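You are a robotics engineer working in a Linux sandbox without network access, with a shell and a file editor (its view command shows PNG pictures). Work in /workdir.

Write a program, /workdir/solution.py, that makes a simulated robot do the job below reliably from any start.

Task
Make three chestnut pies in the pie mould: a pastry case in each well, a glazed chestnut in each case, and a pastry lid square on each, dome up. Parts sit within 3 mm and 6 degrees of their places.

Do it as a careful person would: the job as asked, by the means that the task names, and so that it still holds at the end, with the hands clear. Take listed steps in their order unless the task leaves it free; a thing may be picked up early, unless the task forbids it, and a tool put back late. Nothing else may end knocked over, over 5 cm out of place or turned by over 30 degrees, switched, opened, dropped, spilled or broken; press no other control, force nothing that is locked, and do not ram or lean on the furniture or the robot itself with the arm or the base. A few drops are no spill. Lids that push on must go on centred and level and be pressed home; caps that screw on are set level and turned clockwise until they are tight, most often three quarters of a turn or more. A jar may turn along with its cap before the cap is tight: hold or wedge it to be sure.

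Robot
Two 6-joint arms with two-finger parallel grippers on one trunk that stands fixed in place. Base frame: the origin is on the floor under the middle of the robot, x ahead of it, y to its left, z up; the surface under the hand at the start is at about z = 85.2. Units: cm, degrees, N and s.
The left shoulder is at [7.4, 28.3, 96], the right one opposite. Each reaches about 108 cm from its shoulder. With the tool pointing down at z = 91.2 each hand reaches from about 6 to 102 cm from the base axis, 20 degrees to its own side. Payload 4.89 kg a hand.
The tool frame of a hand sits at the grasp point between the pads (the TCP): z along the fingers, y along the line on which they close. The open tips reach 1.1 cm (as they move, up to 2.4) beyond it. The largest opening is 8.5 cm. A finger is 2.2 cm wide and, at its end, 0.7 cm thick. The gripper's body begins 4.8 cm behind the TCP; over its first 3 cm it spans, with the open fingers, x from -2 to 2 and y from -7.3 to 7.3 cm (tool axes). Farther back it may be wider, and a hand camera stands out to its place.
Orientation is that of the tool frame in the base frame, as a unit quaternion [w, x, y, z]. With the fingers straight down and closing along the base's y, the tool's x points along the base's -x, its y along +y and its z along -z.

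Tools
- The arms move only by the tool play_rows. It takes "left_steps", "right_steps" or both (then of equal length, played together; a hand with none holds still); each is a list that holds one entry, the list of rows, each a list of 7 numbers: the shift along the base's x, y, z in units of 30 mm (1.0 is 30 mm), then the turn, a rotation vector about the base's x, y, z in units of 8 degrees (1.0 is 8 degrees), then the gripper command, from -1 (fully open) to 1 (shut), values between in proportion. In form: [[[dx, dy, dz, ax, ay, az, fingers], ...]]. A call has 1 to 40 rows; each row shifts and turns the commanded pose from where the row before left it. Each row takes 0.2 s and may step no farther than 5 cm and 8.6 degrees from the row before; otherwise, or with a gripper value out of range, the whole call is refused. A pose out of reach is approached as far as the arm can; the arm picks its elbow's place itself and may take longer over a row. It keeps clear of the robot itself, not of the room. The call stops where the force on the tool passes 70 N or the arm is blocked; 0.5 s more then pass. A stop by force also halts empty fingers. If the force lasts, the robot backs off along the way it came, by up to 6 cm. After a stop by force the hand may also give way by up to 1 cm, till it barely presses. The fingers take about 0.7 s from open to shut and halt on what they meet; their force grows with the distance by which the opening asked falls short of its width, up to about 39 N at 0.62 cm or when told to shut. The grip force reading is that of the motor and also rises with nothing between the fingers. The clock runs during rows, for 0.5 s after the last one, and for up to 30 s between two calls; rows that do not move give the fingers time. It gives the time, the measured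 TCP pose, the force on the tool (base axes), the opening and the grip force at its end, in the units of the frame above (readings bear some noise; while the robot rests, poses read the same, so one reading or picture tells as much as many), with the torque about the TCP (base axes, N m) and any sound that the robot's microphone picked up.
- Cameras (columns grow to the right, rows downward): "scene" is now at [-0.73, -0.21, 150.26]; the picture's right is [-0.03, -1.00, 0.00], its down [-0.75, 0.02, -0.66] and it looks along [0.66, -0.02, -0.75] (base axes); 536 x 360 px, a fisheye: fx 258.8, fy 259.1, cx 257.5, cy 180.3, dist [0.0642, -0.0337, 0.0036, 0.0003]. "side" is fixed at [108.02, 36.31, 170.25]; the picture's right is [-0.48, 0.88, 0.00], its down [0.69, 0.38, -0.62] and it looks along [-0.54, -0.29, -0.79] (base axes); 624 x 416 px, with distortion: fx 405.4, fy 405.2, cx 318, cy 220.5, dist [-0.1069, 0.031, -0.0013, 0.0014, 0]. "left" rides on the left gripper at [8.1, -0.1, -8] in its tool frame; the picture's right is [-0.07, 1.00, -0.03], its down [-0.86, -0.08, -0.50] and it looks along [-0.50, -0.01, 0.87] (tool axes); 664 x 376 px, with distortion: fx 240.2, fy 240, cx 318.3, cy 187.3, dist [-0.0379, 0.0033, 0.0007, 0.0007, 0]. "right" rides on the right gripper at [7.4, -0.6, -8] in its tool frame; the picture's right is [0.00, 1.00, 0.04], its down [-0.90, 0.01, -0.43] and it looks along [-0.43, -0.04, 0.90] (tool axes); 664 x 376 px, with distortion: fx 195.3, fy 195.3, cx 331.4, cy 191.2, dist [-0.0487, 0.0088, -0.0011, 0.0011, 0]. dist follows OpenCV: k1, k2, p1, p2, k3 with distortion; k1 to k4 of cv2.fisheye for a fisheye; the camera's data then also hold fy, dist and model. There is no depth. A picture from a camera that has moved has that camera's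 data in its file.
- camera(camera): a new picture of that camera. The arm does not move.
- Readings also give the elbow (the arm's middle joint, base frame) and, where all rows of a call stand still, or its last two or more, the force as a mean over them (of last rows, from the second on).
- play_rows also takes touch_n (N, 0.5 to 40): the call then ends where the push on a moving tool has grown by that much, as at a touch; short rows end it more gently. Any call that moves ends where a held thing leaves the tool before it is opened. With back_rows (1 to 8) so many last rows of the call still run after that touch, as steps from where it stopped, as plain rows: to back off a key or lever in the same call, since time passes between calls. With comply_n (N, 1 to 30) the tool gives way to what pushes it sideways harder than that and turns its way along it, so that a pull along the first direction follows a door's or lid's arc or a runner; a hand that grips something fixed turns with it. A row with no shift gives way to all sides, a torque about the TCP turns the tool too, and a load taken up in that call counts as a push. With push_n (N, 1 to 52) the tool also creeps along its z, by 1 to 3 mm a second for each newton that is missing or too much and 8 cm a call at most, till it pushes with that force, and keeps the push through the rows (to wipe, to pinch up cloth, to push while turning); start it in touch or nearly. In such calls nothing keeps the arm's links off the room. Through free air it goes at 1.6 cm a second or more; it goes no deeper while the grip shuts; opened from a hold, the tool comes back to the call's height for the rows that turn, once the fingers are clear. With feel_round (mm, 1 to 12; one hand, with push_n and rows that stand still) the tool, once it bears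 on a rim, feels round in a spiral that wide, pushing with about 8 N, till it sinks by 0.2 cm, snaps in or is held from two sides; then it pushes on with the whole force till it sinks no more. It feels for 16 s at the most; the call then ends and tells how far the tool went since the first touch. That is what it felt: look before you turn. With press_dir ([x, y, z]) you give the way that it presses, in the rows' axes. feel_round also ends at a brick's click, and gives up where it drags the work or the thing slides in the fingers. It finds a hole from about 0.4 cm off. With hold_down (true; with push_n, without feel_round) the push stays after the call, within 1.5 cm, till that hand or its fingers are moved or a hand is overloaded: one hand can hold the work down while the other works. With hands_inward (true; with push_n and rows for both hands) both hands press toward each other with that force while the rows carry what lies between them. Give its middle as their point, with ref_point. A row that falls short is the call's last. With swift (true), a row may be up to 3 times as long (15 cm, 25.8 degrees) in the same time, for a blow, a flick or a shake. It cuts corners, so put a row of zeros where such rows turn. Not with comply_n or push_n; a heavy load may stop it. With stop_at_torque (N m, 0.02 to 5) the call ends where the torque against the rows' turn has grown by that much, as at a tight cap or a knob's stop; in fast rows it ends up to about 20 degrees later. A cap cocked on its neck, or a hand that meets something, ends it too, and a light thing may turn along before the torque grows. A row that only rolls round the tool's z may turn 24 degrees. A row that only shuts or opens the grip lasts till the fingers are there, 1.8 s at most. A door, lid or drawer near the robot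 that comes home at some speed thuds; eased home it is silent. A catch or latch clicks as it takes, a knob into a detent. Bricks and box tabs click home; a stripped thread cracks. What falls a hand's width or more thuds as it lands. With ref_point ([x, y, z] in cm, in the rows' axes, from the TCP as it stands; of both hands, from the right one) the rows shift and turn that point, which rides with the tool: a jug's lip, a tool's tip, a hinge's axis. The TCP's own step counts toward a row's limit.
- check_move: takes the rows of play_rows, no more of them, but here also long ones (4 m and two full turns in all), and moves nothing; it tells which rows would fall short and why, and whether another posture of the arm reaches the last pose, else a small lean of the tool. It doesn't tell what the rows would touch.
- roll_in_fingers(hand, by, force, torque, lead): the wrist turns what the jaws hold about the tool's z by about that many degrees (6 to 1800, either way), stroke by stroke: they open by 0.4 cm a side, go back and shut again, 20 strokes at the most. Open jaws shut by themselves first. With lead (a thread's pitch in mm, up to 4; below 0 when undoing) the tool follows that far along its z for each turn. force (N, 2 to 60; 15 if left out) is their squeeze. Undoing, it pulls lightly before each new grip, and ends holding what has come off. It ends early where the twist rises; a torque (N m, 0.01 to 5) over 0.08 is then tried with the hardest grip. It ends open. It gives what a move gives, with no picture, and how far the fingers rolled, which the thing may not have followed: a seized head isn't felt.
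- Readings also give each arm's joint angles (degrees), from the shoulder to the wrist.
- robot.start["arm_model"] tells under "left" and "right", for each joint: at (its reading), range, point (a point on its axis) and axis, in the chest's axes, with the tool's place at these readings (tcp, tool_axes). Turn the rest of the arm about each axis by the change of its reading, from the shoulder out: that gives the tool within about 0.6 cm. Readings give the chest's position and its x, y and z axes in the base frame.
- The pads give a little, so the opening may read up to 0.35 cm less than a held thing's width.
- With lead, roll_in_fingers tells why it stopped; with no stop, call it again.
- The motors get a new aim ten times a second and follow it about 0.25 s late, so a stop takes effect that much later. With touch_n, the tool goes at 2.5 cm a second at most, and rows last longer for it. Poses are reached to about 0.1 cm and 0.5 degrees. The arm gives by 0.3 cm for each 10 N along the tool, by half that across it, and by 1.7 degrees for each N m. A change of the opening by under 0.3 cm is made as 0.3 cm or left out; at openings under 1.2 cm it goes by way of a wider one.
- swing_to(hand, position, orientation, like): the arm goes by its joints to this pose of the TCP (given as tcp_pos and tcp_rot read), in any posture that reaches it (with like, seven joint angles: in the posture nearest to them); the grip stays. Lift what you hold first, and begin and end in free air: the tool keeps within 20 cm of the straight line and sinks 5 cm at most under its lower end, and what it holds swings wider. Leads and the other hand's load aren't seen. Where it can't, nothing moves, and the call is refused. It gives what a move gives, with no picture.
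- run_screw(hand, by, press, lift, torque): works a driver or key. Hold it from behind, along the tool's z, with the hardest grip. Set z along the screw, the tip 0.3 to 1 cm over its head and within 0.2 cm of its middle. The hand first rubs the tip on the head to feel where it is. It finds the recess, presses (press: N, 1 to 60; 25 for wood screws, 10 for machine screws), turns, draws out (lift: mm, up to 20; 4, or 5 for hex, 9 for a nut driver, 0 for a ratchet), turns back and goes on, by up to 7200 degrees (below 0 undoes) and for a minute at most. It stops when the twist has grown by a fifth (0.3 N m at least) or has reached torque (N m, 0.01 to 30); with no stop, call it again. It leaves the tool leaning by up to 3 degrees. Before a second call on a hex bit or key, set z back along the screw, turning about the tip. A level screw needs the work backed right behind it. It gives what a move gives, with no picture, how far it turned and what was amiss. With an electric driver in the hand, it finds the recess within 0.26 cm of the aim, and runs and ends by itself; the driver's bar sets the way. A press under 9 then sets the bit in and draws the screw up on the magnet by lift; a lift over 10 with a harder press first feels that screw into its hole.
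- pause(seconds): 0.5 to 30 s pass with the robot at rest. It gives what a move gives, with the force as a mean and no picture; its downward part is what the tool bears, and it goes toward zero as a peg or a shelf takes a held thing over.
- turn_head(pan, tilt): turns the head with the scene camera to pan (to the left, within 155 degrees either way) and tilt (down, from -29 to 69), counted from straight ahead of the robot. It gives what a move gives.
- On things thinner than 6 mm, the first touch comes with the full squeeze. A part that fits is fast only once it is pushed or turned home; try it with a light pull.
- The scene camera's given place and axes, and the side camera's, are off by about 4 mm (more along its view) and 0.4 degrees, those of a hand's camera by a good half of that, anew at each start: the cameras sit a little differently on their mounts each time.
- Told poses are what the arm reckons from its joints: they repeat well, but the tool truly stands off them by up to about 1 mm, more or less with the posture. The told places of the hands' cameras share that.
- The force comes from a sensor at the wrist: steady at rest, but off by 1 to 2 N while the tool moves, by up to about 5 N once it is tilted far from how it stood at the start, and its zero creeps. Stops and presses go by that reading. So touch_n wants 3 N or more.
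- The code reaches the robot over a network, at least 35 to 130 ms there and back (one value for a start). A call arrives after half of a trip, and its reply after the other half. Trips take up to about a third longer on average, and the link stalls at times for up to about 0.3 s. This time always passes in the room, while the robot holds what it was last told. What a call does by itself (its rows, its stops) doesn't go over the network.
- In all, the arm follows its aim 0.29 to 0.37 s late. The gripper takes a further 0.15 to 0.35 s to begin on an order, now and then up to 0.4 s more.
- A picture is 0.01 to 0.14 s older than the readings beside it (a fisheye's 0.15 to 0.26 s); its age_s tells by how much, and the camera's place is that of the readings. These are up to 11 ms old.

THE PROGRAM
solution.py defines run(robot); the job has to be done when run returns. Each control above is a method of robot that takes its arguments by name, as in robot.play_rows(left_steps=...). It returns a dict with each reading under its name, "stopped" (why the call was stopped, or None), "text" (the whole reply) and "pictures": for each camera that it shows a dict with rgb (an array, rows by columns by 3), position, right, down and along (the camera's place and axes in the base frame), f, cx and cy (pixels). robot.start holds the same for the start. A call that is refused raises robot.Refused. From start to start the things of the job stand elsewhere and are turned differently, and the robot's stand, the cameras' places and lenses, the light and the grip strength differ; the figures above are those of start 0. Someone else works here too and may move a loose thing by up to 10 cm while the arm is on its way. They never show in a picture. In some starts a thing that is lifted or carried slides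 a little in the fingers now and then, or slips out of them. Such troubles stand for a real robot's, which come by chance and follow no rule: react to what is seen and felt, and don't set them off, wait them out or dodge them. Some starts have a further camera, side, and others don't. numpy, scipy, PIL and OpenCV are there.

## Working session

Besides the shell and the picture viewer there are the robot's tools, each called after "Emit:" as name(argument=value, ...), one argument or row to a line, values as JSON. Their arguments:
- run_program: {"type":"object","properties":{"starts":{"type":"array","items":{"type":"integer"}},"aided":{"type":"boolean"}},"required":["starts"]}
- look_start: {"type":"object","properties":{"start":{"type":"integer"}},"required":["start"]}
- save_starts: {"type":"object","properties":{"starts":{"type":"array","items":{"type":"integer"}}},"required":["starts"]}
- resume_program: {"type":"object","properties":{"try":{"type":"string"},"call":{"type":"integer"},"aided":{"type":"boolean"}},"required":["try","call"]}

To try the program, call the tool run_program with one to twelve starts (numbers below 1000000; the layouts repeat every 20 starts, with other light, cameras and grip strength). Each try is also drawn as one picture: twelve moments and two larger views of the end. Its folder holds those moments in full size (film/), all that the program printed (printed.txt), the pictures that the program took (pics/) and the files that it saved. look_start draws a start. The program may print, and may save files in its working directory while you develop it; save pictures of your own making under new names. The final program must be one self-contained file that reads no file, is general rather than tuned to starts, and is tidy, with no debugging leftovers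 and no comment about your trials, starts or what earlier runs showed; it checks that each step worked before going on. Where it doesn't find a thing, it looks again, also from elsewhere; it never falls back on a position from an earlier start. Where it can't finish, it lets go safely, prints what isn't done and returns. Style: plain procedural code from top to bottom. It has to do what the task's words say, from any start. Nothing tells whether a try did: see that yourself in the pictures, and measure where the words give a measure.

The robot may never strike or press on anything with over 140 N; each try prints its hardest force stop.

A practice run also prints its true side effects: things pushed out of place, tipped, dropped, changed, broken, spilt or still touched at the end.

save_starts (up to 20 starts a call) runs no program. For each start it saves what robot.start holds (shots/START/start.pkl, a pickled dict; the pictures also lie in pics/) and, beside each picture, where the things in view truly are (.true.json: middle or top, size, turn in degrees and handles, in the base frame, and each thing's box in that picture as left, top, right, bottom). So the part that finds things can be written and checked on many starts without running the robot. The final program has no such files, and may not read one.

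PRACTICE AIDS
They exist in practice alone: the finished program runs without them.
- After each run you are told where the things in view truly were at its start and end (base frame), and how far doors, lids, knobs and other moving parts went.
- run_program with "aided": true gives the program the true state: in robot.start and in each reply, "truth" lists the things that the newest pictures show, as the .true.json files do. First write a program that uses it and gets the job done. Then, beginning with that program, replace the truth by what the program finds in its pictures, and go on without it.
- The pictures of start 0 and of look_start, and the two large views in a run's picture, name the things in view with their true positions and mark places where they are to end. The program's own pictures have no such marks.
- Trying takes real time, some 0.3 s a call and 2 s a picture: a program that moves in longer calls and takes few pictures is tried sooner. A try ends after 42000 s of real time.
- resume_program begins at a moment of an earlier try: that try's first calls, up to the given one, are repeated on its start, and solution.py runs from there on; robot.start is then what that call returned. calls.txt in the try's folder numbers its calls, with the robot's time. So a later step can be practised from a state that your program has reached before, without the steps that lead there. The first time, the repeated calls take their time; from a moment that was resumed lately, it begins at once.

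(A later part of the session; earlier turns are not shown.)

```bash
cd /workdir && sed -n 330,760p solution.py
```

```text
def best_fit(shot, kind, shape, guess, slack):
    """Fit a part whose turn is unknown."""
    return max((fit([shot], shape, guess @ spin(yaw), slack) for yaw in PARTS[kind].yaws),
               key=lambda found: quality(found) + (2 * grain(shot, found.pose) if kind == 'chestnut' else 0))


# ---------------------------------------------------------------- spotting

CELL = .25


def top_view(shot, middle, radius, z):
    """The picture's maps laid out on the level plane at height z."""
    steps = np.arange(-radius, radius + CELL / 2, CELL)
    grid = np.stack(np.broadcast_arrays(middle[0] + steps, middle[1] + steps[:, None], z), -1)
    pixels = project(shot, grid)
    return grid, [sample(layer * shot.free, pixels) for layer in shot.maps]


def band_mean(image, inner, outer):
    steps = np.arange(-round(outer / CELL), round(outer / CELL) + 1) * CELL
    distance = np.hypot(steps, steps[:, None])
    kernel = ((distance >= inner) & (distance <= outer)).astype(np.float32)
    return cv2.filter2D(image, -1, kernel / kernel.sum())


def peaks(score, least, spacing, most):
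    tops = np.argwhere((score >= cv2.dilate(score, np.ones((5, 5)))) & (score > least))
    found = []
    for cell in tops[np.argsort(-score[tuple(tops.T)])][:200]:
        if all(norm(cell - other) * CELL > spacing for other in found):
            found.append(tuple(cell))
    return found[:most]


def patches(shot, kind, around, radius, z):
    """A level grid near a pose, and how clearly each cell is amid a patch of the part's colour and size."""
    grid, maps = top_view(shot, around[:2, 3], radius + 6, z)
    mask, width = np.clip((maps[SHAPES[kind][0][1]] - .09) / .08, 0, 1), PARTS[kind].width
    score = band_mean(mask, 0, .43 * width) - band_mean(mask, .62 * width, .88 * width)
    return grid, score * (norm(grid[..., :2] - around[:2, 3], axis=2) < radius)


def spot_parts(shot, kind, around, radius, slack):
    """Fit the part, right side up, to each of its patches near a pose; the best fit comes first."""
    part, shape, middle = PARTS[kind], SHAPES[kind], around[:3, 3]
    grid, score = patches(shot, kind, around, radius, middle[2] + body_of(kind)[:, 2].mean())
    found = [best_fit(shot, kind, shape, frame([*grid[cell][:2], middle[2]]), slack)
             for cell in peaks(score, part.patch, part.width / 2, 12)]
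    return sorted(found, key=quality, reverse=True)


def hide_surroundings(shot, tint, known):
    """The shot without the known bodies and without stretches of the tint that run out of view."""
    view = without(shot, known)
    tinted = shot.maps[tint] * view.free > .1
    border = cv2.erode(shot.free, np.ones((3, 3)), borderValue=0) == 0
    view.free[binary_propagation(border & tinted, mask=tinted)] = 0
    return view


def spot_stray(shots, kind, around, radius):
    """The middle of the clearest patch of the part's colour that the shots agree on, just above a pose."""
    best, middle = .25, None
    for rise in np.arange(.5, 5, .5):
        grids, scores = zip(*(patches(shot, kind, around, radius, around[2, 3] + rise) for shot in shots))
        score = np.mean(scores, 0) - .02 * abs(rise - 2)
        if score.max() > best:
            best, middle = score.max(), frame(grids[0].reshape(-1, 3)[score.argmax()])
    return middle


def spot_mould(shot, shape, around, radius, slack):
    """Find three dark or pastry-coloured wells in a row and fit the mould to them."""
    middle = around[:3, 3]
    grid, maps = top_view(shot, middle, radius + 13, middle[2] + MOULD_TOP)
    well = -1
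    for layer in (maps[DARK], 2 * maps[WARM]):
        border = band_mean(layer, 3.3, 4)
        unevenness = np.sqrt(abs(band_mean(layer ** 2, 3.3, 4) - border ** 2))
        well = np.maximum(well, band_mean(layer, 0, 2.2) - border - unevenness)
    yaws, rows = np.arange(0, 180, 4), []
    for yaw in yaws:
        shift = spin(yaw)[:2, 0] * WELL_PITCH / CELL
        rows.append(np.min([cv2.warpAffine(well, np.c_[np.eye(2), k * shift], well.shape) for k in (-1, 0, 1)], 0))
    rows = np.dstack(rows)
    found = [fit([shot], shape, frame([*grid[cell][:2], middle[2]]) @ spin(yaws[rows[cell].argmax()] + half), slack)
             for cell in peaks(rows.max(2), .05, 2, 4) for half in (0, 180)]
    return max((f for f in found if f.inner > .5 and quality(f) > 1.05), key=quality, default=None)


def spot_dish(shot, chestnut, counter):
    """The middle of the dish that this chestnut lies in, if it lies in one."""
    grid, maps = top_view(shot, chestnut[:3, 3], 14, counter + 1.7)
    score = band_mean(np.minimum(np.hypot(*np.gradient(maps[DARK])), .06), 6.7, 7.05)
    score[norm(grid[..., :2] - chestnut[:2, 3], axis=2) > 5.8] = 0
    fits = [fit([shot], SHAPES['dish'], frame([*grid[cell][:2], counter]), (1, 1, 0, 0, 0, 0), (.5, .4, .4))
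            for cell in peaks(score, 0, 1, 30)]
    found = max(fits, key=quality, default=None)
    return found.pose if found and found.outer > .72 else None


# ---------------------------------------------------------------- moving

def attempt(job, action, *arguments):
    """Carry out an action; if something goes wrong, say what and give None."""
    try:
        return action(job, *arguments)
    except (RuntimeError, job.robot.Refused) as trouble:
        print('trouble:', trouble)
        return None


def reading(job, name):
    return job.readings[f'{job.hand}_{name}']


def tool(job):
    pose = frame(reading(job, 'tcp_pos'))
    pose[:3, :3] = Rotation.from_quat(np.roll(reading(job, 'tcp_rot'), -1)).as_matrix()
    return pose


def counter(job):
    return job.counters.get(job.hand, job.mould[2, 3])


def split(pose):
    """A tool pose as position, yaw and lean; the arm moves along straight lines in these."""
    yaw = yaw_of(pose @ DOWN)
    return np.r_[pose[:3, 3], yaw, turn_of(pose @ DOWN @ spin(-yaw))]


def join(values):
    return frame(values[:3], values[4:]) @ spin(values[3]) @ DOWN


def play(job, steps, **options):
    """Play steps (shift and turn) with the working hand; gives the reason for a stop, or None."""
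    rows = [[*map(float, step / np.repeat((3, 8), 3)), 1 - 2 * float(job.gap) / OPEN] for step in steps]
    for first in range(0, len(rows), 40):
        reply = job.robot.play_rows(**{job.hand + '_steps': [rows[first:first + 40]]}, **options)
        job.readings.update(reply)
        if reply['stopped']:
            job.aim = tool(job)
            if 'left the tool' in reply['stopped']:
                job.left_at = frame(-2.5 * np.mean(steps, 0)[:3]) @ job.aim
            return reply['stopped']
    return None


def grip(job, gap):
    """Set the opening and wait until the fingers are at rest; on soft pastry they may spring back once."""
    job.gap, before = gap, np.inf
    for _ in range(10):
        stop = play(job, np.zeros((1, 6)))
        if not stop and abs(reading(job, 'finger_gap') - before) < .05:
            return
        before = reading(job, 'finger_gap')


def move(job, goal, pace=4, feel=False):
    """Ease to the goal at up to pace cm a row; with feel, a touch ends the move. Gives the distance left."""
    for _ in range(3):
        start, way = split(job.aim), split(goal) - split(job.aim)
        count = int(1 + 1.55 * max(norm(way[:3]) / pace, (abs(way[3]) + norm(way[4:])) / 8.2))
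        path = [job.aim]
        for t in np.arange(1, count + 1) / count:
            pose = join(start + way * (3 * t ** 2 - 2 * t ** 3))
            arm = posture(job.hand, pose)
            pose[:3, 3] -= 1.1 * max(0, arm.stretch - REACH) * arm.outward
            path.append(pose)
        steps = [np.r_[(b - a)[:3, 3], turn_of(b @ inv(a))] for a, b in zip(path, path[1:])]
        stop = play(job, steps, **({'touch_n': 4} if feel else {}))
        if stop and 'left the tool' not in stop:
            if not feel:
                raise RuntimeError(stop)
            break
        error = inv(path[-1]) @ tool(job)
        if not stop and norm(error[:3, 3]) < .4 and norm(turn_of(error)) < 2:
            job.aim = join(.7 * split(path[-1]) + .3 * split(tool(job)))
            break
        job.aim = tool(job)
    return norm((tool(job) - goal)[:3, 3])


def above(job, pose, height=8.5):
    """The pose, raised to this height over the counter if it is lower."""
    return raised(pose, max(0, counter(job) + height - pose[2, 3]))


def on_counter(job, pose):
    return frame([*pose[:2, 3], counter(job)]) @ spin(yaw_of(pose))


def travel(job, goal, gap=None):
    """Go to the goal by way of a height that is clear of everything, setting the opening up there."""
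    if above(job, job.aim)[2, 3] > job.aim[2, 3] + .2:
        move(job, above(job, job.aim), pace=2)
    job.gap = gap or job.gap
    move(job, above(job, goal))
    if goal[2, 3] < above(job, goal)[2, 3]:
        move(job, goal, pace=2)


def park(job):
    if not job.parked:
        move(job, above(job, job.aim, 20))
        travel(job, frame((40, 58 * SIDE[job.hand], counter(job) + 31)) @ DOWN, OPEN)
        job.parked = True


def use(job, hand):
    """Work with this hand from now on, the other one being out of the way."""
    if hand != job.hand:
        park(job)
        job.hand = hand
        job.aim, job.gap = tool(job), OPEN
    job.parked = False


# ---------------------------------------------------------------- planning

def seat(job, well, kind=None, follow=.5):
    """Where a part belongs; one that goes in or on a case follows that share of the case's offset."""
    place = np.array([WELL_PITCH * (well - 1), 0, PARTS[kind].seat if kind else 0])
    if kind in ('chestnut', 'lid'):
        place[:2] += follow * (job.wells[well]['case'][:2, 3] - place[:2])
    return job.mould @ frame(place)


def misfit(job, kind, well, pose):
    """How far a part is off the middle of its well or of its case; 6 degrees count as 0.3 cm."""
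    turn = 0 if kind == 'chestnut' else abs(wrap(yaw_of(pose) - yaw_of(job.mould), 90))
    return max(turn / 20, *(apart(pose, seat(job, well, kind, follow)) for follow in (0, 1)))


def open_wells(job, kind):
    return [well for well, content in enumerate(job.wells) if len(content) == list(PARTS).index(kind)]


def ranked_wells(job, kind, pose, rest=()):
    """The open wells, the best for this part first: neither it nor the rest should pass over a filled one."""
    wells = sorted(open_wells(job, kind), key=lambda well: -apart(seat(job, well), pose))
    ends = [(inv(job.mould) @ at)[0, 3] > 0 for at in [pose, *rest][:len(wells)]]
    opposite = ends.count(not ends[0])
    return wells[opposite:] + wells[:opposite][::-1]


def over_mould(job, pose):
    return (abs((inv(job.mould) @ pose)[:2, 3]) < (13, 4.8)).all()


def spot_at(job, kind, pose, likeness):
    """A place to look for a part, at the height at which one would lie there."""
    height = min(PARTS[kind].seat + .8, 3.3) if over_mould(job, pose) else .5
    return Record(pose=raised(on_counter(job, pose), height), likeness=likeness)


def hand_on(height, gap, lean):
    """The tool in a thing's frame, with the fingertips at this height, leaning about their closing line."""
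    height = max(height, 1.1 * np.sin(np.radians(abs(lean))))
    return frame((0, 0, height), (0, lean, 0)) @ frame((0, 0, tip(gap))) @ DOWN


def easiest(job, places, height, gap):
    """The tool on one of these places, leaning as little as the arm's reach allows."""
    hands = [(place @ hand_on(height, gap, lean), abs(lean)) for place in places for lean in LEANS]
    return min(hands, key=lambda hand: effort(job.hand, hand[0]) + hand[1])[0]


def in_mould(job):
    return [body_of(kind, job.mould @ pose) for content in job.wells for kind, pose in content.items()]


def obstacles(job, others):
    """The outlines and tops of these bodies, of the mould and of what is in it."""
    return [(cv2.convexHull(body[:, :2].astype(np.float32)), body[:, 2].max())
            for body in [*others, body_of('mould', job.mould), *in_mould(job)]]


def crowding(hand, gap, outlines):
    """How deep the fingers would reach into the obstacles, open or closing, a margin included."""
    sweep = placed(hand, [(x, side * (gap / 2 + y), tip(gap) - z) for side in (-1, 1) for x in (-1.1, 0, 1.1)
                          for y, z in ((-.7, 0), (.7, 0), (1.4, .7))]).tolist()
    return sum(max([0] + [cv2.pointPolygonTest(outline, (x, y), True) + .3 for x, y, z in sweep if z < top])
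               for outline, top in outlines)


def best_put(job, hand, kind, hold, wells):
    """Cost, well and quarter turn for setting a part down; from beside the mould the camera sees most."""
    return min((effort(hand, raised(seat(job, well), max(2, PARTS[kind].seat)) @ spin(yaw) @ hold)
                + (0 if yaw % 180 else 4) + .4 * rank, well, yaw)
               for rank, well in enumerate(wells) for yaw in QUARTERS)


def plan(job, hand, kind, pose, wells, others=()):
    """The easiest way for this hand to take the part to one of the wells, shunning grips that failed."""
    part, outlines, options = PARTS[kind], obstacles(job, others), []
    for lean in LEANS:
        hold = hand_on(part.grip, part.shut, lean)
        put, well, _ = best_put(job, hand, kind, hold, wells)
        for yaw in range(0, 360, 15) if kind == 'chestnut' else QUARTERS:
            take = pose @ spin(yaw) @ hold
            cost = put + effort(hand, take) + .8 * abs(lean) + 10 * abs(take[2, 1])
            cost += 25 * crowding(take, part.wide, outlines) + 12 * (kind == 'chestnut' and yaw % 180 != 90)
            cost += 15 * failures_of(job, take)
            options.append(Record(cost=cost, hand=hand, pose=pose, yaw=yaw, hold=hold, well=well))
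    return min(options, key=lambda option: option.cost)


def failures_of(job, hand):
    return sum(apart(hand, failed) < 1.5 and abs(hand[:3, 1] @ failed[:3, 1]) > .93 for failed in job.failed_grips)


# ---------------------------------------------------------------- looking

def snap(job):
    shot = develop(job.robot.camera(camera=job.hand)['pictures'][job.hand])
    shot.eye = shot.eye @ job.mounts[job.hand]
    hide_gripper(shot, tool(job), reading(job, 'finger_gap'))
    return shot


def look(job, target, height, yaws=None, roll=0, slant=.27):
    """Take a picture from above the target, with the first of the yaws that needs the least lean."""
    outward = posture(job.hand, levelled(target) @ DOWN).outward
    yaws = yaws or [np.degrees(np.arctan2(outward[1], outward[0])) + roll]
    views = [frame(target[:3, 3], lean * np.array([outward[1], -outward[0], 0])) @ spin(yaw)
             @ frame((8 - slant * height, 0, height - 8)) @ DOWN for lean in range(0, 44, 4) for yaw in yaws]
    view = next((view for view in views if effort(job.hand, view) < OUT_OF_REACH), views[-len(yaws)])
    travel(job, view, OPEN if job.taken_at is None else None)
    return snap(job)


def overviews(job):
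    """Pictures of the whole workplace: from the head, then from one hand position after another."""
    park(job)
    yield develop(job.robot.camera(camera='scene')['pictures']['scene'])
    for x, y in ((40, 45), (70, 45), (70, 10), (40, 10), (40, -25), (70, -25)):
        use(job, 'left' if y > 0 else 'right')
        yield look(job, frame((x, y, counter(job))), 42)


def mould_shape(job, but=None):
    """The mould as it looks with what has been put into it."""
    shape = list(SHAPES['mould'])
    for well, content in enumerate(job.wells):
        if well == but:
            continue
        if 'lid' in content:
            (lid, _), *slits = moved(content['lid'], SHAPES['seated lid'])
            shape += [(np.vstack([lid, placed(content['case'], SHAPES['seated case'][0][0])]), PALE), *slits]
        elif 'case' in content:
            shape += moved(content['case'], SHAPES['seated case'])
        else:
            shape += moved(inv(job.mould) @ seat(job, well), SHAPES['well'])
    return shape


def track_mould(job, shot, but=None, trust=1):
    """Move the mould's pose by this share toward what the shot shows; False if it isn't where it was."""
    found = fit([shot], mould_shape(job, but), job.mould, (.3, .3, .1, 0, 0, .5), NARROW)
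    there = quality(found) > 1.12 and apart(found.pose, job.mould) < .3
    if there:
        change = inv(job.mould) @ found.pose
        job.mould = job.mould @ frame(trust * change[:3, 3] * (1, 1, 0)) @ spin(trust * yaw_of(change))
    return there


def follow_mould(job):
    """Find the mould near where it was; gives the shot that shows it."""
    for height, roll in ((28, 0), (38, 0), (38, -60), (38, 60)):
        shot = look(job, job.mould, height, roll=roll)
        found = spot_mould(shot, mould_shape(job), job.mould, 14, (2, 2, job.hand not in job.counters, 0, 0, 10))
        if found:
            same_way = abs(wrap(yaw_of(found.pose) - yaw_of(job.mould))) < 90
            job.mould = found.pose @ spin(0 if same_way else 180)
            return shot
        # Fallen parts may hide the wells, but not the outline.
        outline = fit([shot], SHAPES['mould'], job.mould, (.3, .3, .1, 0, 0, .5), NARROW)
        if job.slipped and outline.outer > .4 and apart(outline.pose, job.mould) < .3:
            return shot
    job.mould_seen = False
    raise RuntimeError('the mould is not where it was')


def find_mould(job):
    for shot in job.mould_search:
        found = spot_mould(shot, mould_shape(job), job.mould, 50, (2, 2, 1, 0, 0, 10))
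        if found:
            job.mould, job.mould_seen = found.pose, True
            return


def calibrate(job):
    """Learn how the hand's camera sits from views of the mould, and the counter's height by a touch on it."""
    shots = [follow_mould(job)]
    shots += [look(job, job.mould, height, roll=roll) for height, roll in ((22, -80), (17, 0), (22, 80))]
    found = fit(shots, mould_shape(job), job.mould, (2, 2, 1, 0, 0, 10, .3, .3, .3, .25, .25, .25))
    if any(quality(fit([shot], mould_shape(job), found.pose, np.zeros(6), [.16])) < 1.05 for shot in shots):
        raise RuntimeError('the views of the mould do not agree')
    job.mould, gap = found.pose, 6.8
    astride = easiest(job, [seat(job, well) @ spin(yaw) for well in range(3) for yaw in QUARTERS], MOULD_TOP, gap)
    travel(job, raised(astride, 3), gap)
    move(job, raised(astride, .7), pace=.5, feel=True)
    left = move(job, raised(astride, -1.1), pace=.1, feel=True)
    error = fingertips(tool(job), gap)[:, 2].min() - MOULD_TOP - job.mould[2, 3]
    if left < .25 or error > .8:
        raise RuntimeError('the fingers did not meet the mould where it was seen')
    job.mould = raised(job.mould, error)
    job.counters[job.hand] = job.mould[2, 3]
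    job.mounts[job.hand] = job.mounts[job.hand] @ found.mount @ inv(shots[2].eye) @ raised(shots[2].eye, error)


def loose_slack(kind):
    return (2, 2, .5, 0, 0, 40) if kind == 'chestnut' else (2, 2, .8, 10, 10, 40)


def settled(pose):
    return levelled(pose) if tilt_of(pose) < 3 else pose


def loose(job, kind, pose):
    return all(apart(pose, job.mould @ content[kind]) > 2 for content in job.wells if kind in content)


def loose_parts(job, kind, shot, around, radius=14):
    """Name and pose of the upright parts in the shot that have yet to go into the mould."""
```

```bash
cd /workdir && sed -n 760,1254p solution.py
```

```text
    """Name and pose of the upright parts in the shot that have yet to go into the mould."""
    return [(name, settled(found.pose)) for name in list(PARTS)[list(PARTS).index(kind):]
            for found in spot_parts(shot, name, around, radius, loose_slack(name))
            if sure(found) and tilt_of(found.pose) < UPRIGHT and loose(job, kind, found.pose)]


def neighbours(near, pose):
    return [body_of(name, other) for name, other in near if apart(other, pose) > 2]


# ---------------------------------------------------------------- taking and placing

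def holding(job):
    """Whether the fingers hold something; in doubt they are given time, then closed a little more."""
    for closer in (0, .3):
        if reading(job, 'finger_force') < .5:
            grip(job, job.gap - closer)
    return reading(job, 'finger_force') >= .5


def close_on(job, kind, hand):
    """Go down round the part and take hold of it."""
    part = PARTS[kind]
    grip(job, part.wide)
    if move(job, hand @ frame((0, 0, -1.7)), pace=.7, feel=True) > .35 or move(job, hand, pace=.25, feel=True) > .35:
        job.failed_grips.append(hand)
        raise RuntimeError(f'the fingers met something on the way to a {kind}')
    grip(job, part.shut)
    if kind == 'chestnut' and reading(job, 'finger_force') < 4:
        grip(job, part.shut - .3)
    if not holding(job):
        job.failed_grips.append(hand)
        let_go(job, kind)
        raise RuntimeError(f'the fingers found no {kind}')


def let_go(job, kind):
    grip(job, PARTS[kind].wide)
    job.taken_at = None
    move(job, job.aim @ frame((0, 0, -2.5)), pace=1)


def put_back(job, kind):
    """Set the held part down where it was taken, or on whatever it meets on the way down."""
    if job.taken_at is not None and holding(job):
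        attempt(job, travel, above(job, job.taken_at, 10))
        move(job, raised(job.aim, (job.taken_at - job.aim)[2, 3]), pace=.3, feel=True)
        job.left_at = job.aim
        let_go(job, kind)
    elif job.taken_at is not None:
        print(f'trouble: a {kind} slipped out of the fingers')
    job.taken_at = None


def draw_inward(job, chestnut, dish):
    """Shift a chestnut away from the dish's wall, with the fingers closing along the wall."""
    part, outward = PARTS['chestnut'], (chestnut - dish)[:3, 3] * (1, 1, 0) / apart(chestnut, dish)
    along = frame(chestnut[:3, 3] - .5 * outward) @ spin(np.degrees(np.arctan2(outward[1], outward[0])))
    hand = easiest(job, [along, along @ spin(180)], part.grip + .1, part.shut)
    if failures_of(job, hand) > 1:
        return False
    close_on(job, 'chestnut', hand)
    move(job, frame(-(apart(chestnut, dish) - 2.2) * outward + (0, 0, .1)) @ job.aim, pace=.5, feel=True)
    let_go(job, 'chestnut')
    return True


def pick(job, kind, way, shot):
    """Look again from just above the part and take it; False if it has to be looked for anew."""
    hand = way.pose @ spin(way.yaw) @ way.hold
    travel(job, above(job, raised(hand, 2.4), 6.6))
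    close = snap(job)
    found = fit([shot, close], SHAPES[kind], way.pose, loose_slack(kind))
    if not sure(found) or not sure(fit([close], SHAPES[kind], found.pose, np.zeros(6), [.25])):
        job.failed_grips.append(hand)
        return False
    hand = settled(found.pose) @ spin(way.yaw) @ way.hold
    dish = spot_dish(shot, found.pose, counter(job)) if kind == 'chestnut' else None
    if dish is not None and norm((fingertips(hand, PARTS[kind].wide) - dish[:3, 3])[:, :2], axis=1).max() > 5.8:
        if draw_inward(job, found.pose, dish):
            return False
    close_on(job, kind, hand)
    job.taken_at = job.left_at = hand
    if kind != 'chestnut' and tilt_of(found.pose) < 3 and not over_mould(job, found.pose):
        job.cleared.append(levelled(found.pose))
    return True


def in_hand(job, kind, way, shot):
    """The tool in the held part's frame, as the shot shows it; as it was planned if the shot is unclear."""
    squeeze = 1 if kind == 'chestnut' else reading(job, 'finger_gap') / PARTS[kind].width
    swell = 1 + PARTS[kind].bulge * (1 - squeeze)
    shape = moved(np.diag([swell, squeeze, swell, 1]) @ spin(-way.yaw), SHAPES[kind])
    slack = (.4, .1, .25, 0, 0, 4) if kind == 'chestnut' else (.4, .1, .25, 2, 6, 2)
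    guess = tool(job) @ inv(way.hold)
    fits = [fit([shot], shape, guess @ frame((x, 0, z)), slack, NARROW)
            for x, z in product((0, -.5, .5), (0, -.4, -.8))]
    found = max(fits, key=lambda f: quality(f) - .3 * norm((f.pose - guess)[:3, 3]))
    hide(shot, placed(found.pose, 1.05 * shape[0][0]))
    return inv(found.pose) @ tool(job) if found.outer > .3 and found.inner > .5 else way.hold


def place(job, kind, way):
    """Carry the held part over its well, see how it hangs and set it in; False if it didn't get there."""
    part = PARTS[kind]
    for _ in range(3):
        move(job, above(job, raised(job.aim, 1), part.carry + way.hold[2, 3]), pace=1.5)
        cost, _, yaw = best_put(job, job.hand, kind, way.hold, [way.well])
        if cost >= OUT_OF_REACH or not holding(job):
            break
        target = seat(job, way.well, kind) @ spin(yaw)
        move(job, target @ frame((-part.aside, 0, part.carry - part.seat)) @ way.hold, pace=3)
        if not holding(job):
            break
        shot = snap(job)
        hold = in_hand(job, kind, way, shot)
        if not track_mould(job, shot, trust=.5):
            follow_mould(job)
            continue
        if kind == 'chestnut':
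            hold = frame(placed(spin(-way.yaw), LEAD) + (hold - way.hold)[:3, 3] * (1, 0, 0)) @ way.hold
        hand = raised(seat(job, way.well, kind), part.hover) @ spin(yaw) @ hold
        gap = reading(job, 'finger_gap')
        hand = job.left_at = raised(hand, max(0, counter(job) + part.floor - fingertips(hand, gap)[:, 2].min()))
        if move(job, raised(hand, .9), pace=.4, feel=True) > .35 or move(job, hand, pace=.12, feel=True) > .35:
            continue
        let_go(job, kind)
        return True
    put_back(job, kind)
    job.slipped = kind
    return False


# ---------------------------------------------------------------- checking and correcting

def colour_at(shot, points):
    return np.median(sample(shot.rgb, project(shot, points)), (0, 1))


def bring_out_red(shot, case):
    """Count colours from that of this case, and redness in a way that keeps its shaded inside dark."""
    shot.rgb /= colour_at(shot, placed(case, [squares((2.5, .7, CASE_HEIGHT))]))
    shot.maps[RED][:] = np.sqrt(shot.rgb + .02) @ (8, -11, 3)


def inspect(job, kind, well):
    """Measure from above how the part lies in its well; None unless it lies flat at its seat's height."""
    yaws = sorted((wrap(yaw_of(job.mould) + yaw) for yaw in QUARTERS),
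                  key=lambda yaw: abs(yaw - yaw_of(job.aim @ DOWN)) - 2 * abs(wrap(yaw - yaw_of(job.mould), 180)))
    for _ in range(2):
        shot = look(job, raised(seat(job, well), 3), 15, yaws)
        if track_mould(job, shot, but=well):
            break
        follow_mould(job)
    flat, shape = (1, 1, 0, 0, 0, 40), SHAPES.get('seated ' + kind, SHAPES[kind])
    if kind == 'chestnut':
        case = fit([shot], SHAPES['seated case'], job.mould @ job.wells[well]['case'], flat, NARROW)
        if sure(case):
            job.wells[well]['case'] = inv(job.mould) @ case.pose
        bring_out_red(shot, job.mould @ job.wells[well]['case'])
    found = best_fit(shot, kind, shape, seat(job, well, kind), flat)
    if kind == 'chestnut':
        red, green, _ = colour_at(shot, placed(found.pose, skin(SLICES[2:-2], range(45, 136, 15))))
        return found.pose if red / green + found.outer > 1.6 else None
    free = fit([shot], shape, found.pose, (1, 1, .5, 8, 8, 20))
    # A pastry that is a little out of shape seems to lie too low, and tilted as well.
    rise = (free.pose - found.pose)[2, 3]
    lies_flat = -.9 < rise < .35 and tilt_of(free.pose) + 8 * min(rise, 0) < 6.5
    return found.pose if sure(free) and lies_flat and (kind == 'case' or free.inner > .7) else None


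def adjust(job, kind, well, pose):
    """Take hold of a pastry that lies a little off and ease it to its place."""
    part, target = PARTS[kind], seat(job, well, kind)
    pose = frame(pose[:3, 3]) @ spin(yaw_of(target) + wrap(yaw_of(pose) - yaw_of(target), 90))
    hand = easiest(job, [pose @ spin(yaw) for yaw in QUARTERS], part.grip + .12, part.shut)
    travel(job, raised(hand, 2.4), part.wide)
    close_on(job, kind, hand)
    goal = target @ inv(pose) @ hand
    move(job, raised(goal, .3), pace=.2, feel=True)
    move(job, raised(goal, part.hover), pace=.12, feel=True)
    let_go(job, kind)


def nudge(job, well, chestnut, side, push):
    """Push the chestnut's crown in from one side with the back of a finger, the other being outside the case."""
    axes = frame((job.mould @ job.wells[well]['case'])[:3, 3]) @ spin(yaw_of(job.mould) + side)
    end = np.clip(placed(inv(axes) @ chestnut, CROWN)[0] + CROWN_RADIUS - push, .3, 1.4)
    gap, depth = max(1.4, 2.3 - end), CASE_HEIGHT - .95
    begin = easiest(job, [axes @ frame((2.1 + gap / 2, 0, 0)) @ spin(yaw) for yaw in (90, 270)], depth, gap)
    travel(job, raised(begin, 1.3), gap)
    move(job, begin, pace=.12, feel=True)
    move(job, frame((end - 1.4) * axes[:3, 0]) @ begin, pace=.12, feel=True)
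    move(job, raised(begin, 1.5), pace=.5)


def check(job, kind, well, leeway=0):
    """See how the part sits, correct it until it is at its place, and enter it as done.

    What threw a lid far off may have jolted the chestnut under it, so such a lid is laid aside at first.
    """
    pose, further = inspect(job, kind, well), dict.fromkeys(QUARTERS, 0)
    for count in range(9):
        if pose is None or misfit(job, kind, well, pose) < min(FAIR, PARTS[kind].good + leeway + .012 * count):
            break
        if kind == 'chestnut':
            side = round(np.degrees(np.arctan2(*(inv(seat(job, well, kind)) @ pose)[1::-1, 3])) / 90) * 90 % 360
            nudge(job, well, pose, side, offset(job, well, pose, side) + further[side])
            pose = inspect(job, kind, well)
            further[side] += 0 if pose is None else .7 * offset(job, well, pose, side)
        elif kind == 'lid' and misfit(job, kind, well, pose) > TOLERANCE and len(job.laid_aside[kind]) < 4:
            lay_aside(job, kind, pose, [])
            return False
        else:
            adjust(job, kind, well, pose)
            pose = inspect(job, kind, well)
    if pose is not None:
        job.wells[well][kind] = inv(job.mould) @ pose
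    return pose is not None


def review(job, kind):
    """Check anew which wells have a part of this kind at its place."""
    for well, content in enumerate(job.wells):
        content.pop(kind, None)
        if well in open_wells(job, kind) and not attempt(job, check, kind, well, LEEWAY):
            job.slipped = kind


def offset(job, well, chestnut, side):
    return (inv(seat(job, well, 'chestnut') @ spin(side)) @ chestnut)[0, 3]


# ---------------------------------------------------------------- setting fallen parts upright

def strays(job, kind, around, near):
    """The patches of the part's colour near a pose that no part that lies as it should accounts for."""
    shot, found = look(job, around, 32, slant=.33), []
    known = in_mould(job) + [body_of(name, pose) for name, pose in near + loose_parts(job, kind, shot, around, 19)]
    view = hide_surroundings(shot, SHAPES[kind][0][1], known)
    while len(found) < 3 and (middle := spot_stray([view], kind, on_counter(job, around), 13)) is not None:
        found.append(middle)
        view = without(view, [body_of(kind, raised(middle, -1))])
    return found


def lids_on_mould(job, shot):
    """The loose lids on the mould, the highest first; pastry on pastry shows only by its slits."""
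    fits = [fit([shot], SHAPES['lid'], job.mould @ frame((x, y, PARTS['lid'].seat)) @ spin(yaw),
                (1, 1, .4, 8, 8, 20), WIDE[2:])
            for x, y, yaw in product(range(-11, 12), range(-2, 3), PARTS['lid'].yaws)]
    lids = []
    for found in sorted(fits, key=quality, reverse=True):
        if found.inner > .78 and loose(job, 'lid', found.pose) and all(apart(found.pose, lid) > 1 for lid in lids):
            lids.append(found.pose)
    return sorted(lids, key=lambda lid: -lid[2, 3])


def survey(job, kind, around, known):
    """Measure from three sides how a part lies, whichever way up; None if there is no such part."""
    part, shots = PARTS[kind], [look(job, around, 17, roll=roll, slant=.7) for roll in (0, -100, 100)]
    centre = frame((0, 0, body_of(kind)[:, 2].max() / 2))
    shape, slack, guesses = moved(inv(centre), SHAPES[kind]), (1, 1, 1, 25, 25, 25), [around @ centre]
    beside = spot_stray([without(shot, known) for shot in shots], kind, on_counter(job, around), .7 * part.width)
    if beside is not None:
        # What shows beside the known things may be only the edge of a part that lies on them.
        whole = spot_stray(shots, kind, on_counter(job, beside), .5 * part.width)
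        yaws = QUARTERS if kind == 'chestnut' else (0, 60)
        middles = (beside, 0), (whole, 1), (spot_at(job, kind, beside, 0).pose @ centre, 1)
        guesses += [middle @ spin(side) @ frame((-doubt, 0, 0), (0, tilt, 0)) @ spin(yaw)
                    for middle, doubt in middles if middle is not None
                    for side, tilt, yaw in product(range(0, 360, 60), range(0, 180, 32), yaws)]
    rough = sorted((fit(shots, shape, guess, slack, WIDE[:5]) for guess in guesses), key=quality)
    found = max((fit(shots, shape, f.pose, slack, NARROW) for f in rough[-24:]), key=quality)
    pose, clear = found.pose @ inv(centre), max(found.outer, found.inner) > .68 and quality(found) > 1.15
    return pose if clear and loose(job, kind, pose) and body_of(kind, pose)[:, 2].min() > counter(job) - .6 else None


def plan_lift(job, kind, pose, others):
    """The grip on a fallen part that lets the wrist turn it farthest toward upright.

    angle is the fingers' lean against the part, bite how far they reach past its waist.
    """
    part, outlines, options = PARTS[kind], obstacles(job, others), []
    ground = max(counter(job), body_of(kind, pose)[:, 2].min())
    yaws = range(0, 360, 30) if kind == 'chestnut' else QUARTERS
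    for yaw, angle, bite in product(yaws, range(-180, 180, 5), (.7, .45, .2, 0, -.3, -.6)):
        take = pose @ spin(yaw) @ frame((0, 0, part.waist), (0, angle, 0)) @ raised(DOWN, tip(part.shut) - bite)
        firm = bite >= .2 - .9 * abs(np.sin(np.radians(angle))) * (kind != 'chestnut')
        if not firm or tilt_of(take @ DOWN) > 46 or take[2, 0] < -.38:
            continue
        lean = np.clip(angle, -20, 60)
        cost = effort(job.hand, take) + .1 * abs(angle - lean) + .03 * (tilt_of(take @ DOWN) + abs(lean)) - 2 * bite
        cost += 10 * abs(take[2, 1]) + 25 * crowding(take, part.wide, outlines) + 15 * failures_of(job, take)
        # Along the row of wells, other lids may lie close by without having been made out.
        cost += 8 * abs(take[:3, 1] @ job.mould[:3, 0]) * (kind == 'lid' and over_mould(job, pose))
        cost += 60 * max(0, ground + .05 - fingertips(take, part.shut)[:, 2].min())
        options.append(Record(cost=cost, take=take, yaw=yaw, lean=lean, tilt=lean - angle, bite=bite,
                              hold=frame([*-pose[:2, 3], -ground]) @ take))
    return min(options, key=lambda option: option.cost)


def rolling(kind, lift, place):
    """Tool poses that set the part down and roll it over its edge, turning it between the pads."""
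    part, hands = PARTS[kind], []
    tilts = np.linspace(lift.tilt, np.clip(lift.tilt, -25, 25), 1 + int(abs(lift.tilt) / 15))
    body = body_of(kind, spin(-lift.yaw)) - (0, 0, part.waist)
    heights = np.array([-placed(frame(turn=(0, tilt, 0)), body)[:, 2].min() for tilt in tilts])
    run = np.cumsum(heights * np.radians(np.diff(tilts, prepend=tilts[0])))
    press = np.linspace(.2, .5, len(tilts)) * (abs(lift.tilt) > 60)
    for x, z in zip(run - .6 * run[-1], heights - press):
        hand = place @ frame((x, 0, z), (0, lift.lean, 0)) @ raised(DOWN, tip(part.shut) - lift.bite)
        hands.append(raised(hand, max(0, place[2, 3] + .15 - fingertips(hand, part.shut)[:, 2].min())))
    return hands


def plan_landing(job, kind, lift, others):
    """Tool poses that lay the lifted part down on a place from which a pastry was taken.

    A chestnut rolls over only one way; one that faces the other way is just turned round for now.
    """
    bodies, options = np.vstack([*others, body_of('mould', job.mould)]), []
    turn_round = kind == 'chestnut' and lift.tilt > 60
    for place, yaw in product(job.cleared, range(0, 360, 15)):
        if turn_round:
            hands, last = [place @ spin(yaw) @ lift.hold], place @ spin(yaw + 180) @ lift.hold
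        else:
            hands = rolling(kind, lift, place @ spin(yaw))
            last = raised(hands[-1], 4)
        room = min(norm((bodies - at[:3, 3])[:, :2], axis=1).min() for at in (place, hands[0] @ frame((0, 0, -6))))
        cost = effort(job.hand, hands[0]) + effort(job.hand, last) + max(0, 8 - room) + apart(place, lift.take) / 30
        cost += 20 * sum(apart(place, used) < 6 for used in job.laid_aside[kind])
        if cost + lift.cost < OUT_OF_REACH:
            options.append(Record(cost=cost, hands=hands))
    if not options:
        raise RuntimeError(f'a fallen {kind} is out of reach')
    return min(options, key=lambda option: option.cost).hands


def lay_aside(job, kind, pose, others):
    """Lift the part and lay it down on a clear place, as nearly upright as one grip allows."""
    job.left_at, job.slipped = pose, kind
    lift = plan_lift(job, kind, pose, others)
    hands = plan_landing(job, kind, lift, others)
    travel(job, above(job, lift.take @ frame((0, 0, -5))), PARTS[kind].wide)
    close_on(job, kind, lift.take)
    job.taken_at = lift.take
    move(job, above(job, lift.take, 11), pace=1)
    move(job, above(job, hands[0], 10.5), pace=2.5)
    if holding(job):
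        job.taken_at = job.left_at = hands[0]
        move(job, raised(hands[0], 1), pace=.5, feel=True)
        for hand in hands:
            move(job, hand, pace=.3, feel=True)
        let_go(job, kind)
        job.laid_aside[kind].append(hands[-1])
    job.taken_at = None


def rescue(job, kind, suspect, others):
    """Set the part at this place upright; False if there is none, or only a chestnut that lies well."""
    pose = survey(job, kind, suspect, others + in_mould(job))
    # An upright chestnut fits as well squarely upside down, but it can't come to rest so.
    if pose is None or (kind == 'chestnut' and not 15 < tilt_of(pose) < 168):
        return False
    lay_aside(job, kind, pose, others)
    return True


# ---------------------------------------------------------------- the job

def best_hand(job, kind, spot):
    """The cost of fetching a part from this spot, and the hand for it."""
    return min((plan(job, hand, kind, spot.pose, ranked_wells(job, kind, spot.pose)).cost
                + 5 * (hand != job.hand) + 5 * (hand not in job.counters), hand) for hand in SIDE)


def sightings(job, kind):
    """Lists of places at which a loose part may lie: one for each overview, and the mould itself."""
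    for count, shot in enumerate(overviews(job)):
        found = spot_parts(shot, kind, frame((58, 10, counter(job) + .5)), 58, (2, 2, 0, 0, 0, 40))
        spots = [spot_at(job, kind, f.pose, f.inner if kind == 'case' else f.outer - .2)
                 for f in found if f.outer > .33 and not over_mould(job, f.pose)]
        yield [spot for spot in spots if (spot.likeness > .2 or count > 0)
               and best_hand(job, kind, spot)[0] < OUT_OF_REACH]
        if count == 0:
            yield [spot_at(job, kind, seat(job, well), 1) for well in range(3)]


def go_to_spot(job, kind, spots):
    """Take the likeliest of the spots off the list and get the hand ready that suits it best."""
    best = max(spot.likeness for spot in spots)
    _, hand, index = min((*best_hand(job, kind, spot), index)
                         for index, spot in enumerate(spots) if spot.likeness > best - .15)
    use(job, hand)
    if hand not in job.counters:
        calibrate(job)
    job.mould[2, 3] = counter(job)
    return spots.pop(index)


def bring(job, kind, spots):
    """Take a close look at one of the spots; set a fallen part there upright, or bring one to a well."""
    spot = go_to_spot(job, kind, spots)
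    failures = sum(apart(spot.pose, failed) < 4 for failed in job.failed_grips)
    shot = look(job, spot.pose, 21, roll=(0, 70, -70)[failures % 3])
    near, ways = loose_parts(job, kind, shot, spot.pose), []
    for name, pose in near:
        if name == kind:
            rest = sorted([spot, *spots], key=lambda other: -other.likeness)
            wells = ranked_wells(job, kind, pose, [other.pose for other in rest if apart(other.pose, pose) > 2.5])
            under = [well for well in wells if apart(pose, seat(job, well)) < 2]
            ways.append(plan(job, job.hand, kind, pose, under or wells, neighbours(near, pose)))
    # A part far from the picture's middle gets a look of its own first.
    way = min((way for way in ways if apart(way.pose, spot.pose) < 8 or over_mould(job, way.pose)), default=None,
              key=lambda way: way.cost + .3 * apart(way.pose, spot.pose) - 100 * over_mould(job, way.pose))
    spots[:] = [other for other in spots if all(apart(other.pose, seen.pose) > 2.5 for seen in ways)]
    spots += [spot_at(job, kind, seen.pose, 1) for seen in ways if seen is not way]
    if way is None or job.slipped == kind:
        # From above, a chestnut looks much the same whichever way up it lies.
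        suspects = [way.pose] if way and kind == 'chestnut' else strays(job, kind, spot.pose, near)
        if kind == 'lid' and over_mould(job, spot.pose):
            suspects = lids_on_mould(job, shot) + suspects
        if any(rescue(job, kind, suspect, neighbours(near, suspect)) for suspect in suspects):
            return
    if way:
        deliver(job, kind, way, shot)


def deliver(job, kind, way, shot):
    """Get the part to its place. One that goes missing on the way may have fallen on any well."""
    job.left_at = way.pose
    if kind == job.slipped == 'lid' and not over_mould(job, way.pose) and not check(job, 'chestnut', way.well, LEEWAY):
        raise RuntimeError(f'the chestnut in well {way.well + 1} is not to be seen')
    done = apart(way.pose, seat(job, way.well)) < .9 and check(job, kind, way.well)
    if not done and way.cost < OUT_OF_REACH and pick(job, kind, way, shot):
        if place(job, kind, way):
            done = check(job, kind, way.well)
        else:
            review(job, kind)
        job.slipped = job.slipped if done else kind
    if done:
        job.left_at = None


def next_step(job, kind, spots, search):
    """Find what is needed and work on one spot; True if there is nowhere left to look."""
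    if not job.mould_seen:
        find_mould(job)
    if job.mould_seen and not spots:
        spots += next(filter(None, search), [])
    if not job.mould_seen or not spots:
        return True
    bring(job, kind, spots)
    return False


def fill(job, kind, spots):
    """Give each well that is ready for it a part of this kind, looking at these spots first."""
    wanted, search, steps = len(open_wells(job, kind)), sightings(job, kind), 0
    while open_wells(job, kind) and steps < 30:
        job.left_at = None
        if attempt(job, next_step, kind, spots, search):
            return
        if job.taken_at is not None:
            job.slipped = kind
            attempt(job, put_back, kind)
        if job.left_at is not None:
            spots.append(spot_at(job, kind, job.left_at, 1 + (job.slipped == kind)))
            if kind == job.slipped == 'lid':
                spots.append(spot_at(job, kind, job.mould, 3))
        steps += 1
        if len(open_wells(job, kind)) < wanted:
            wanted, search, steps = len(open_wells(job, kind)), sightings(job, kind), 0


def run(robot):
    job = Record(robot=robot, readings=dict(robot.start), hand=None, parked=True, gap=OPEN, aim=None,
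                 taken_at=None, left_at=None, slipped=None, failed_grips=[], cleared=[],
                 laid_aside={kind: [] for kind in PARTS}, mounts={hand: np.eye(4) for hand in SIDE}, counters={},
                 mould=frame((60, 10, COUNTER_GUESS)), mould_seen=False, wells=[{}, {}, {}])
    job.mould_search = overviews(job)
    use(job, 'right')
    attempt(job, use, 'left')
    for kind in PARTS:
        fill(job, kind, [])
        review(job, kind)
        fill(job, kind, [spot_at(job, kind, seat(job, well), 2) for well in open_wells(job, kind)])
    attempt(job, park)
    for well, content in enumerate(job.wells):
        for kind in PARTS:
            if kind not in content:
                print(f'not done: no {kind} at its place in well {well + 1}')
            elif misfit(job, kind, well, job.mould @ content[kind]) > TOLERANCE:
                print(f'not done: the {kind} in well {well + 1} is off its place')
```

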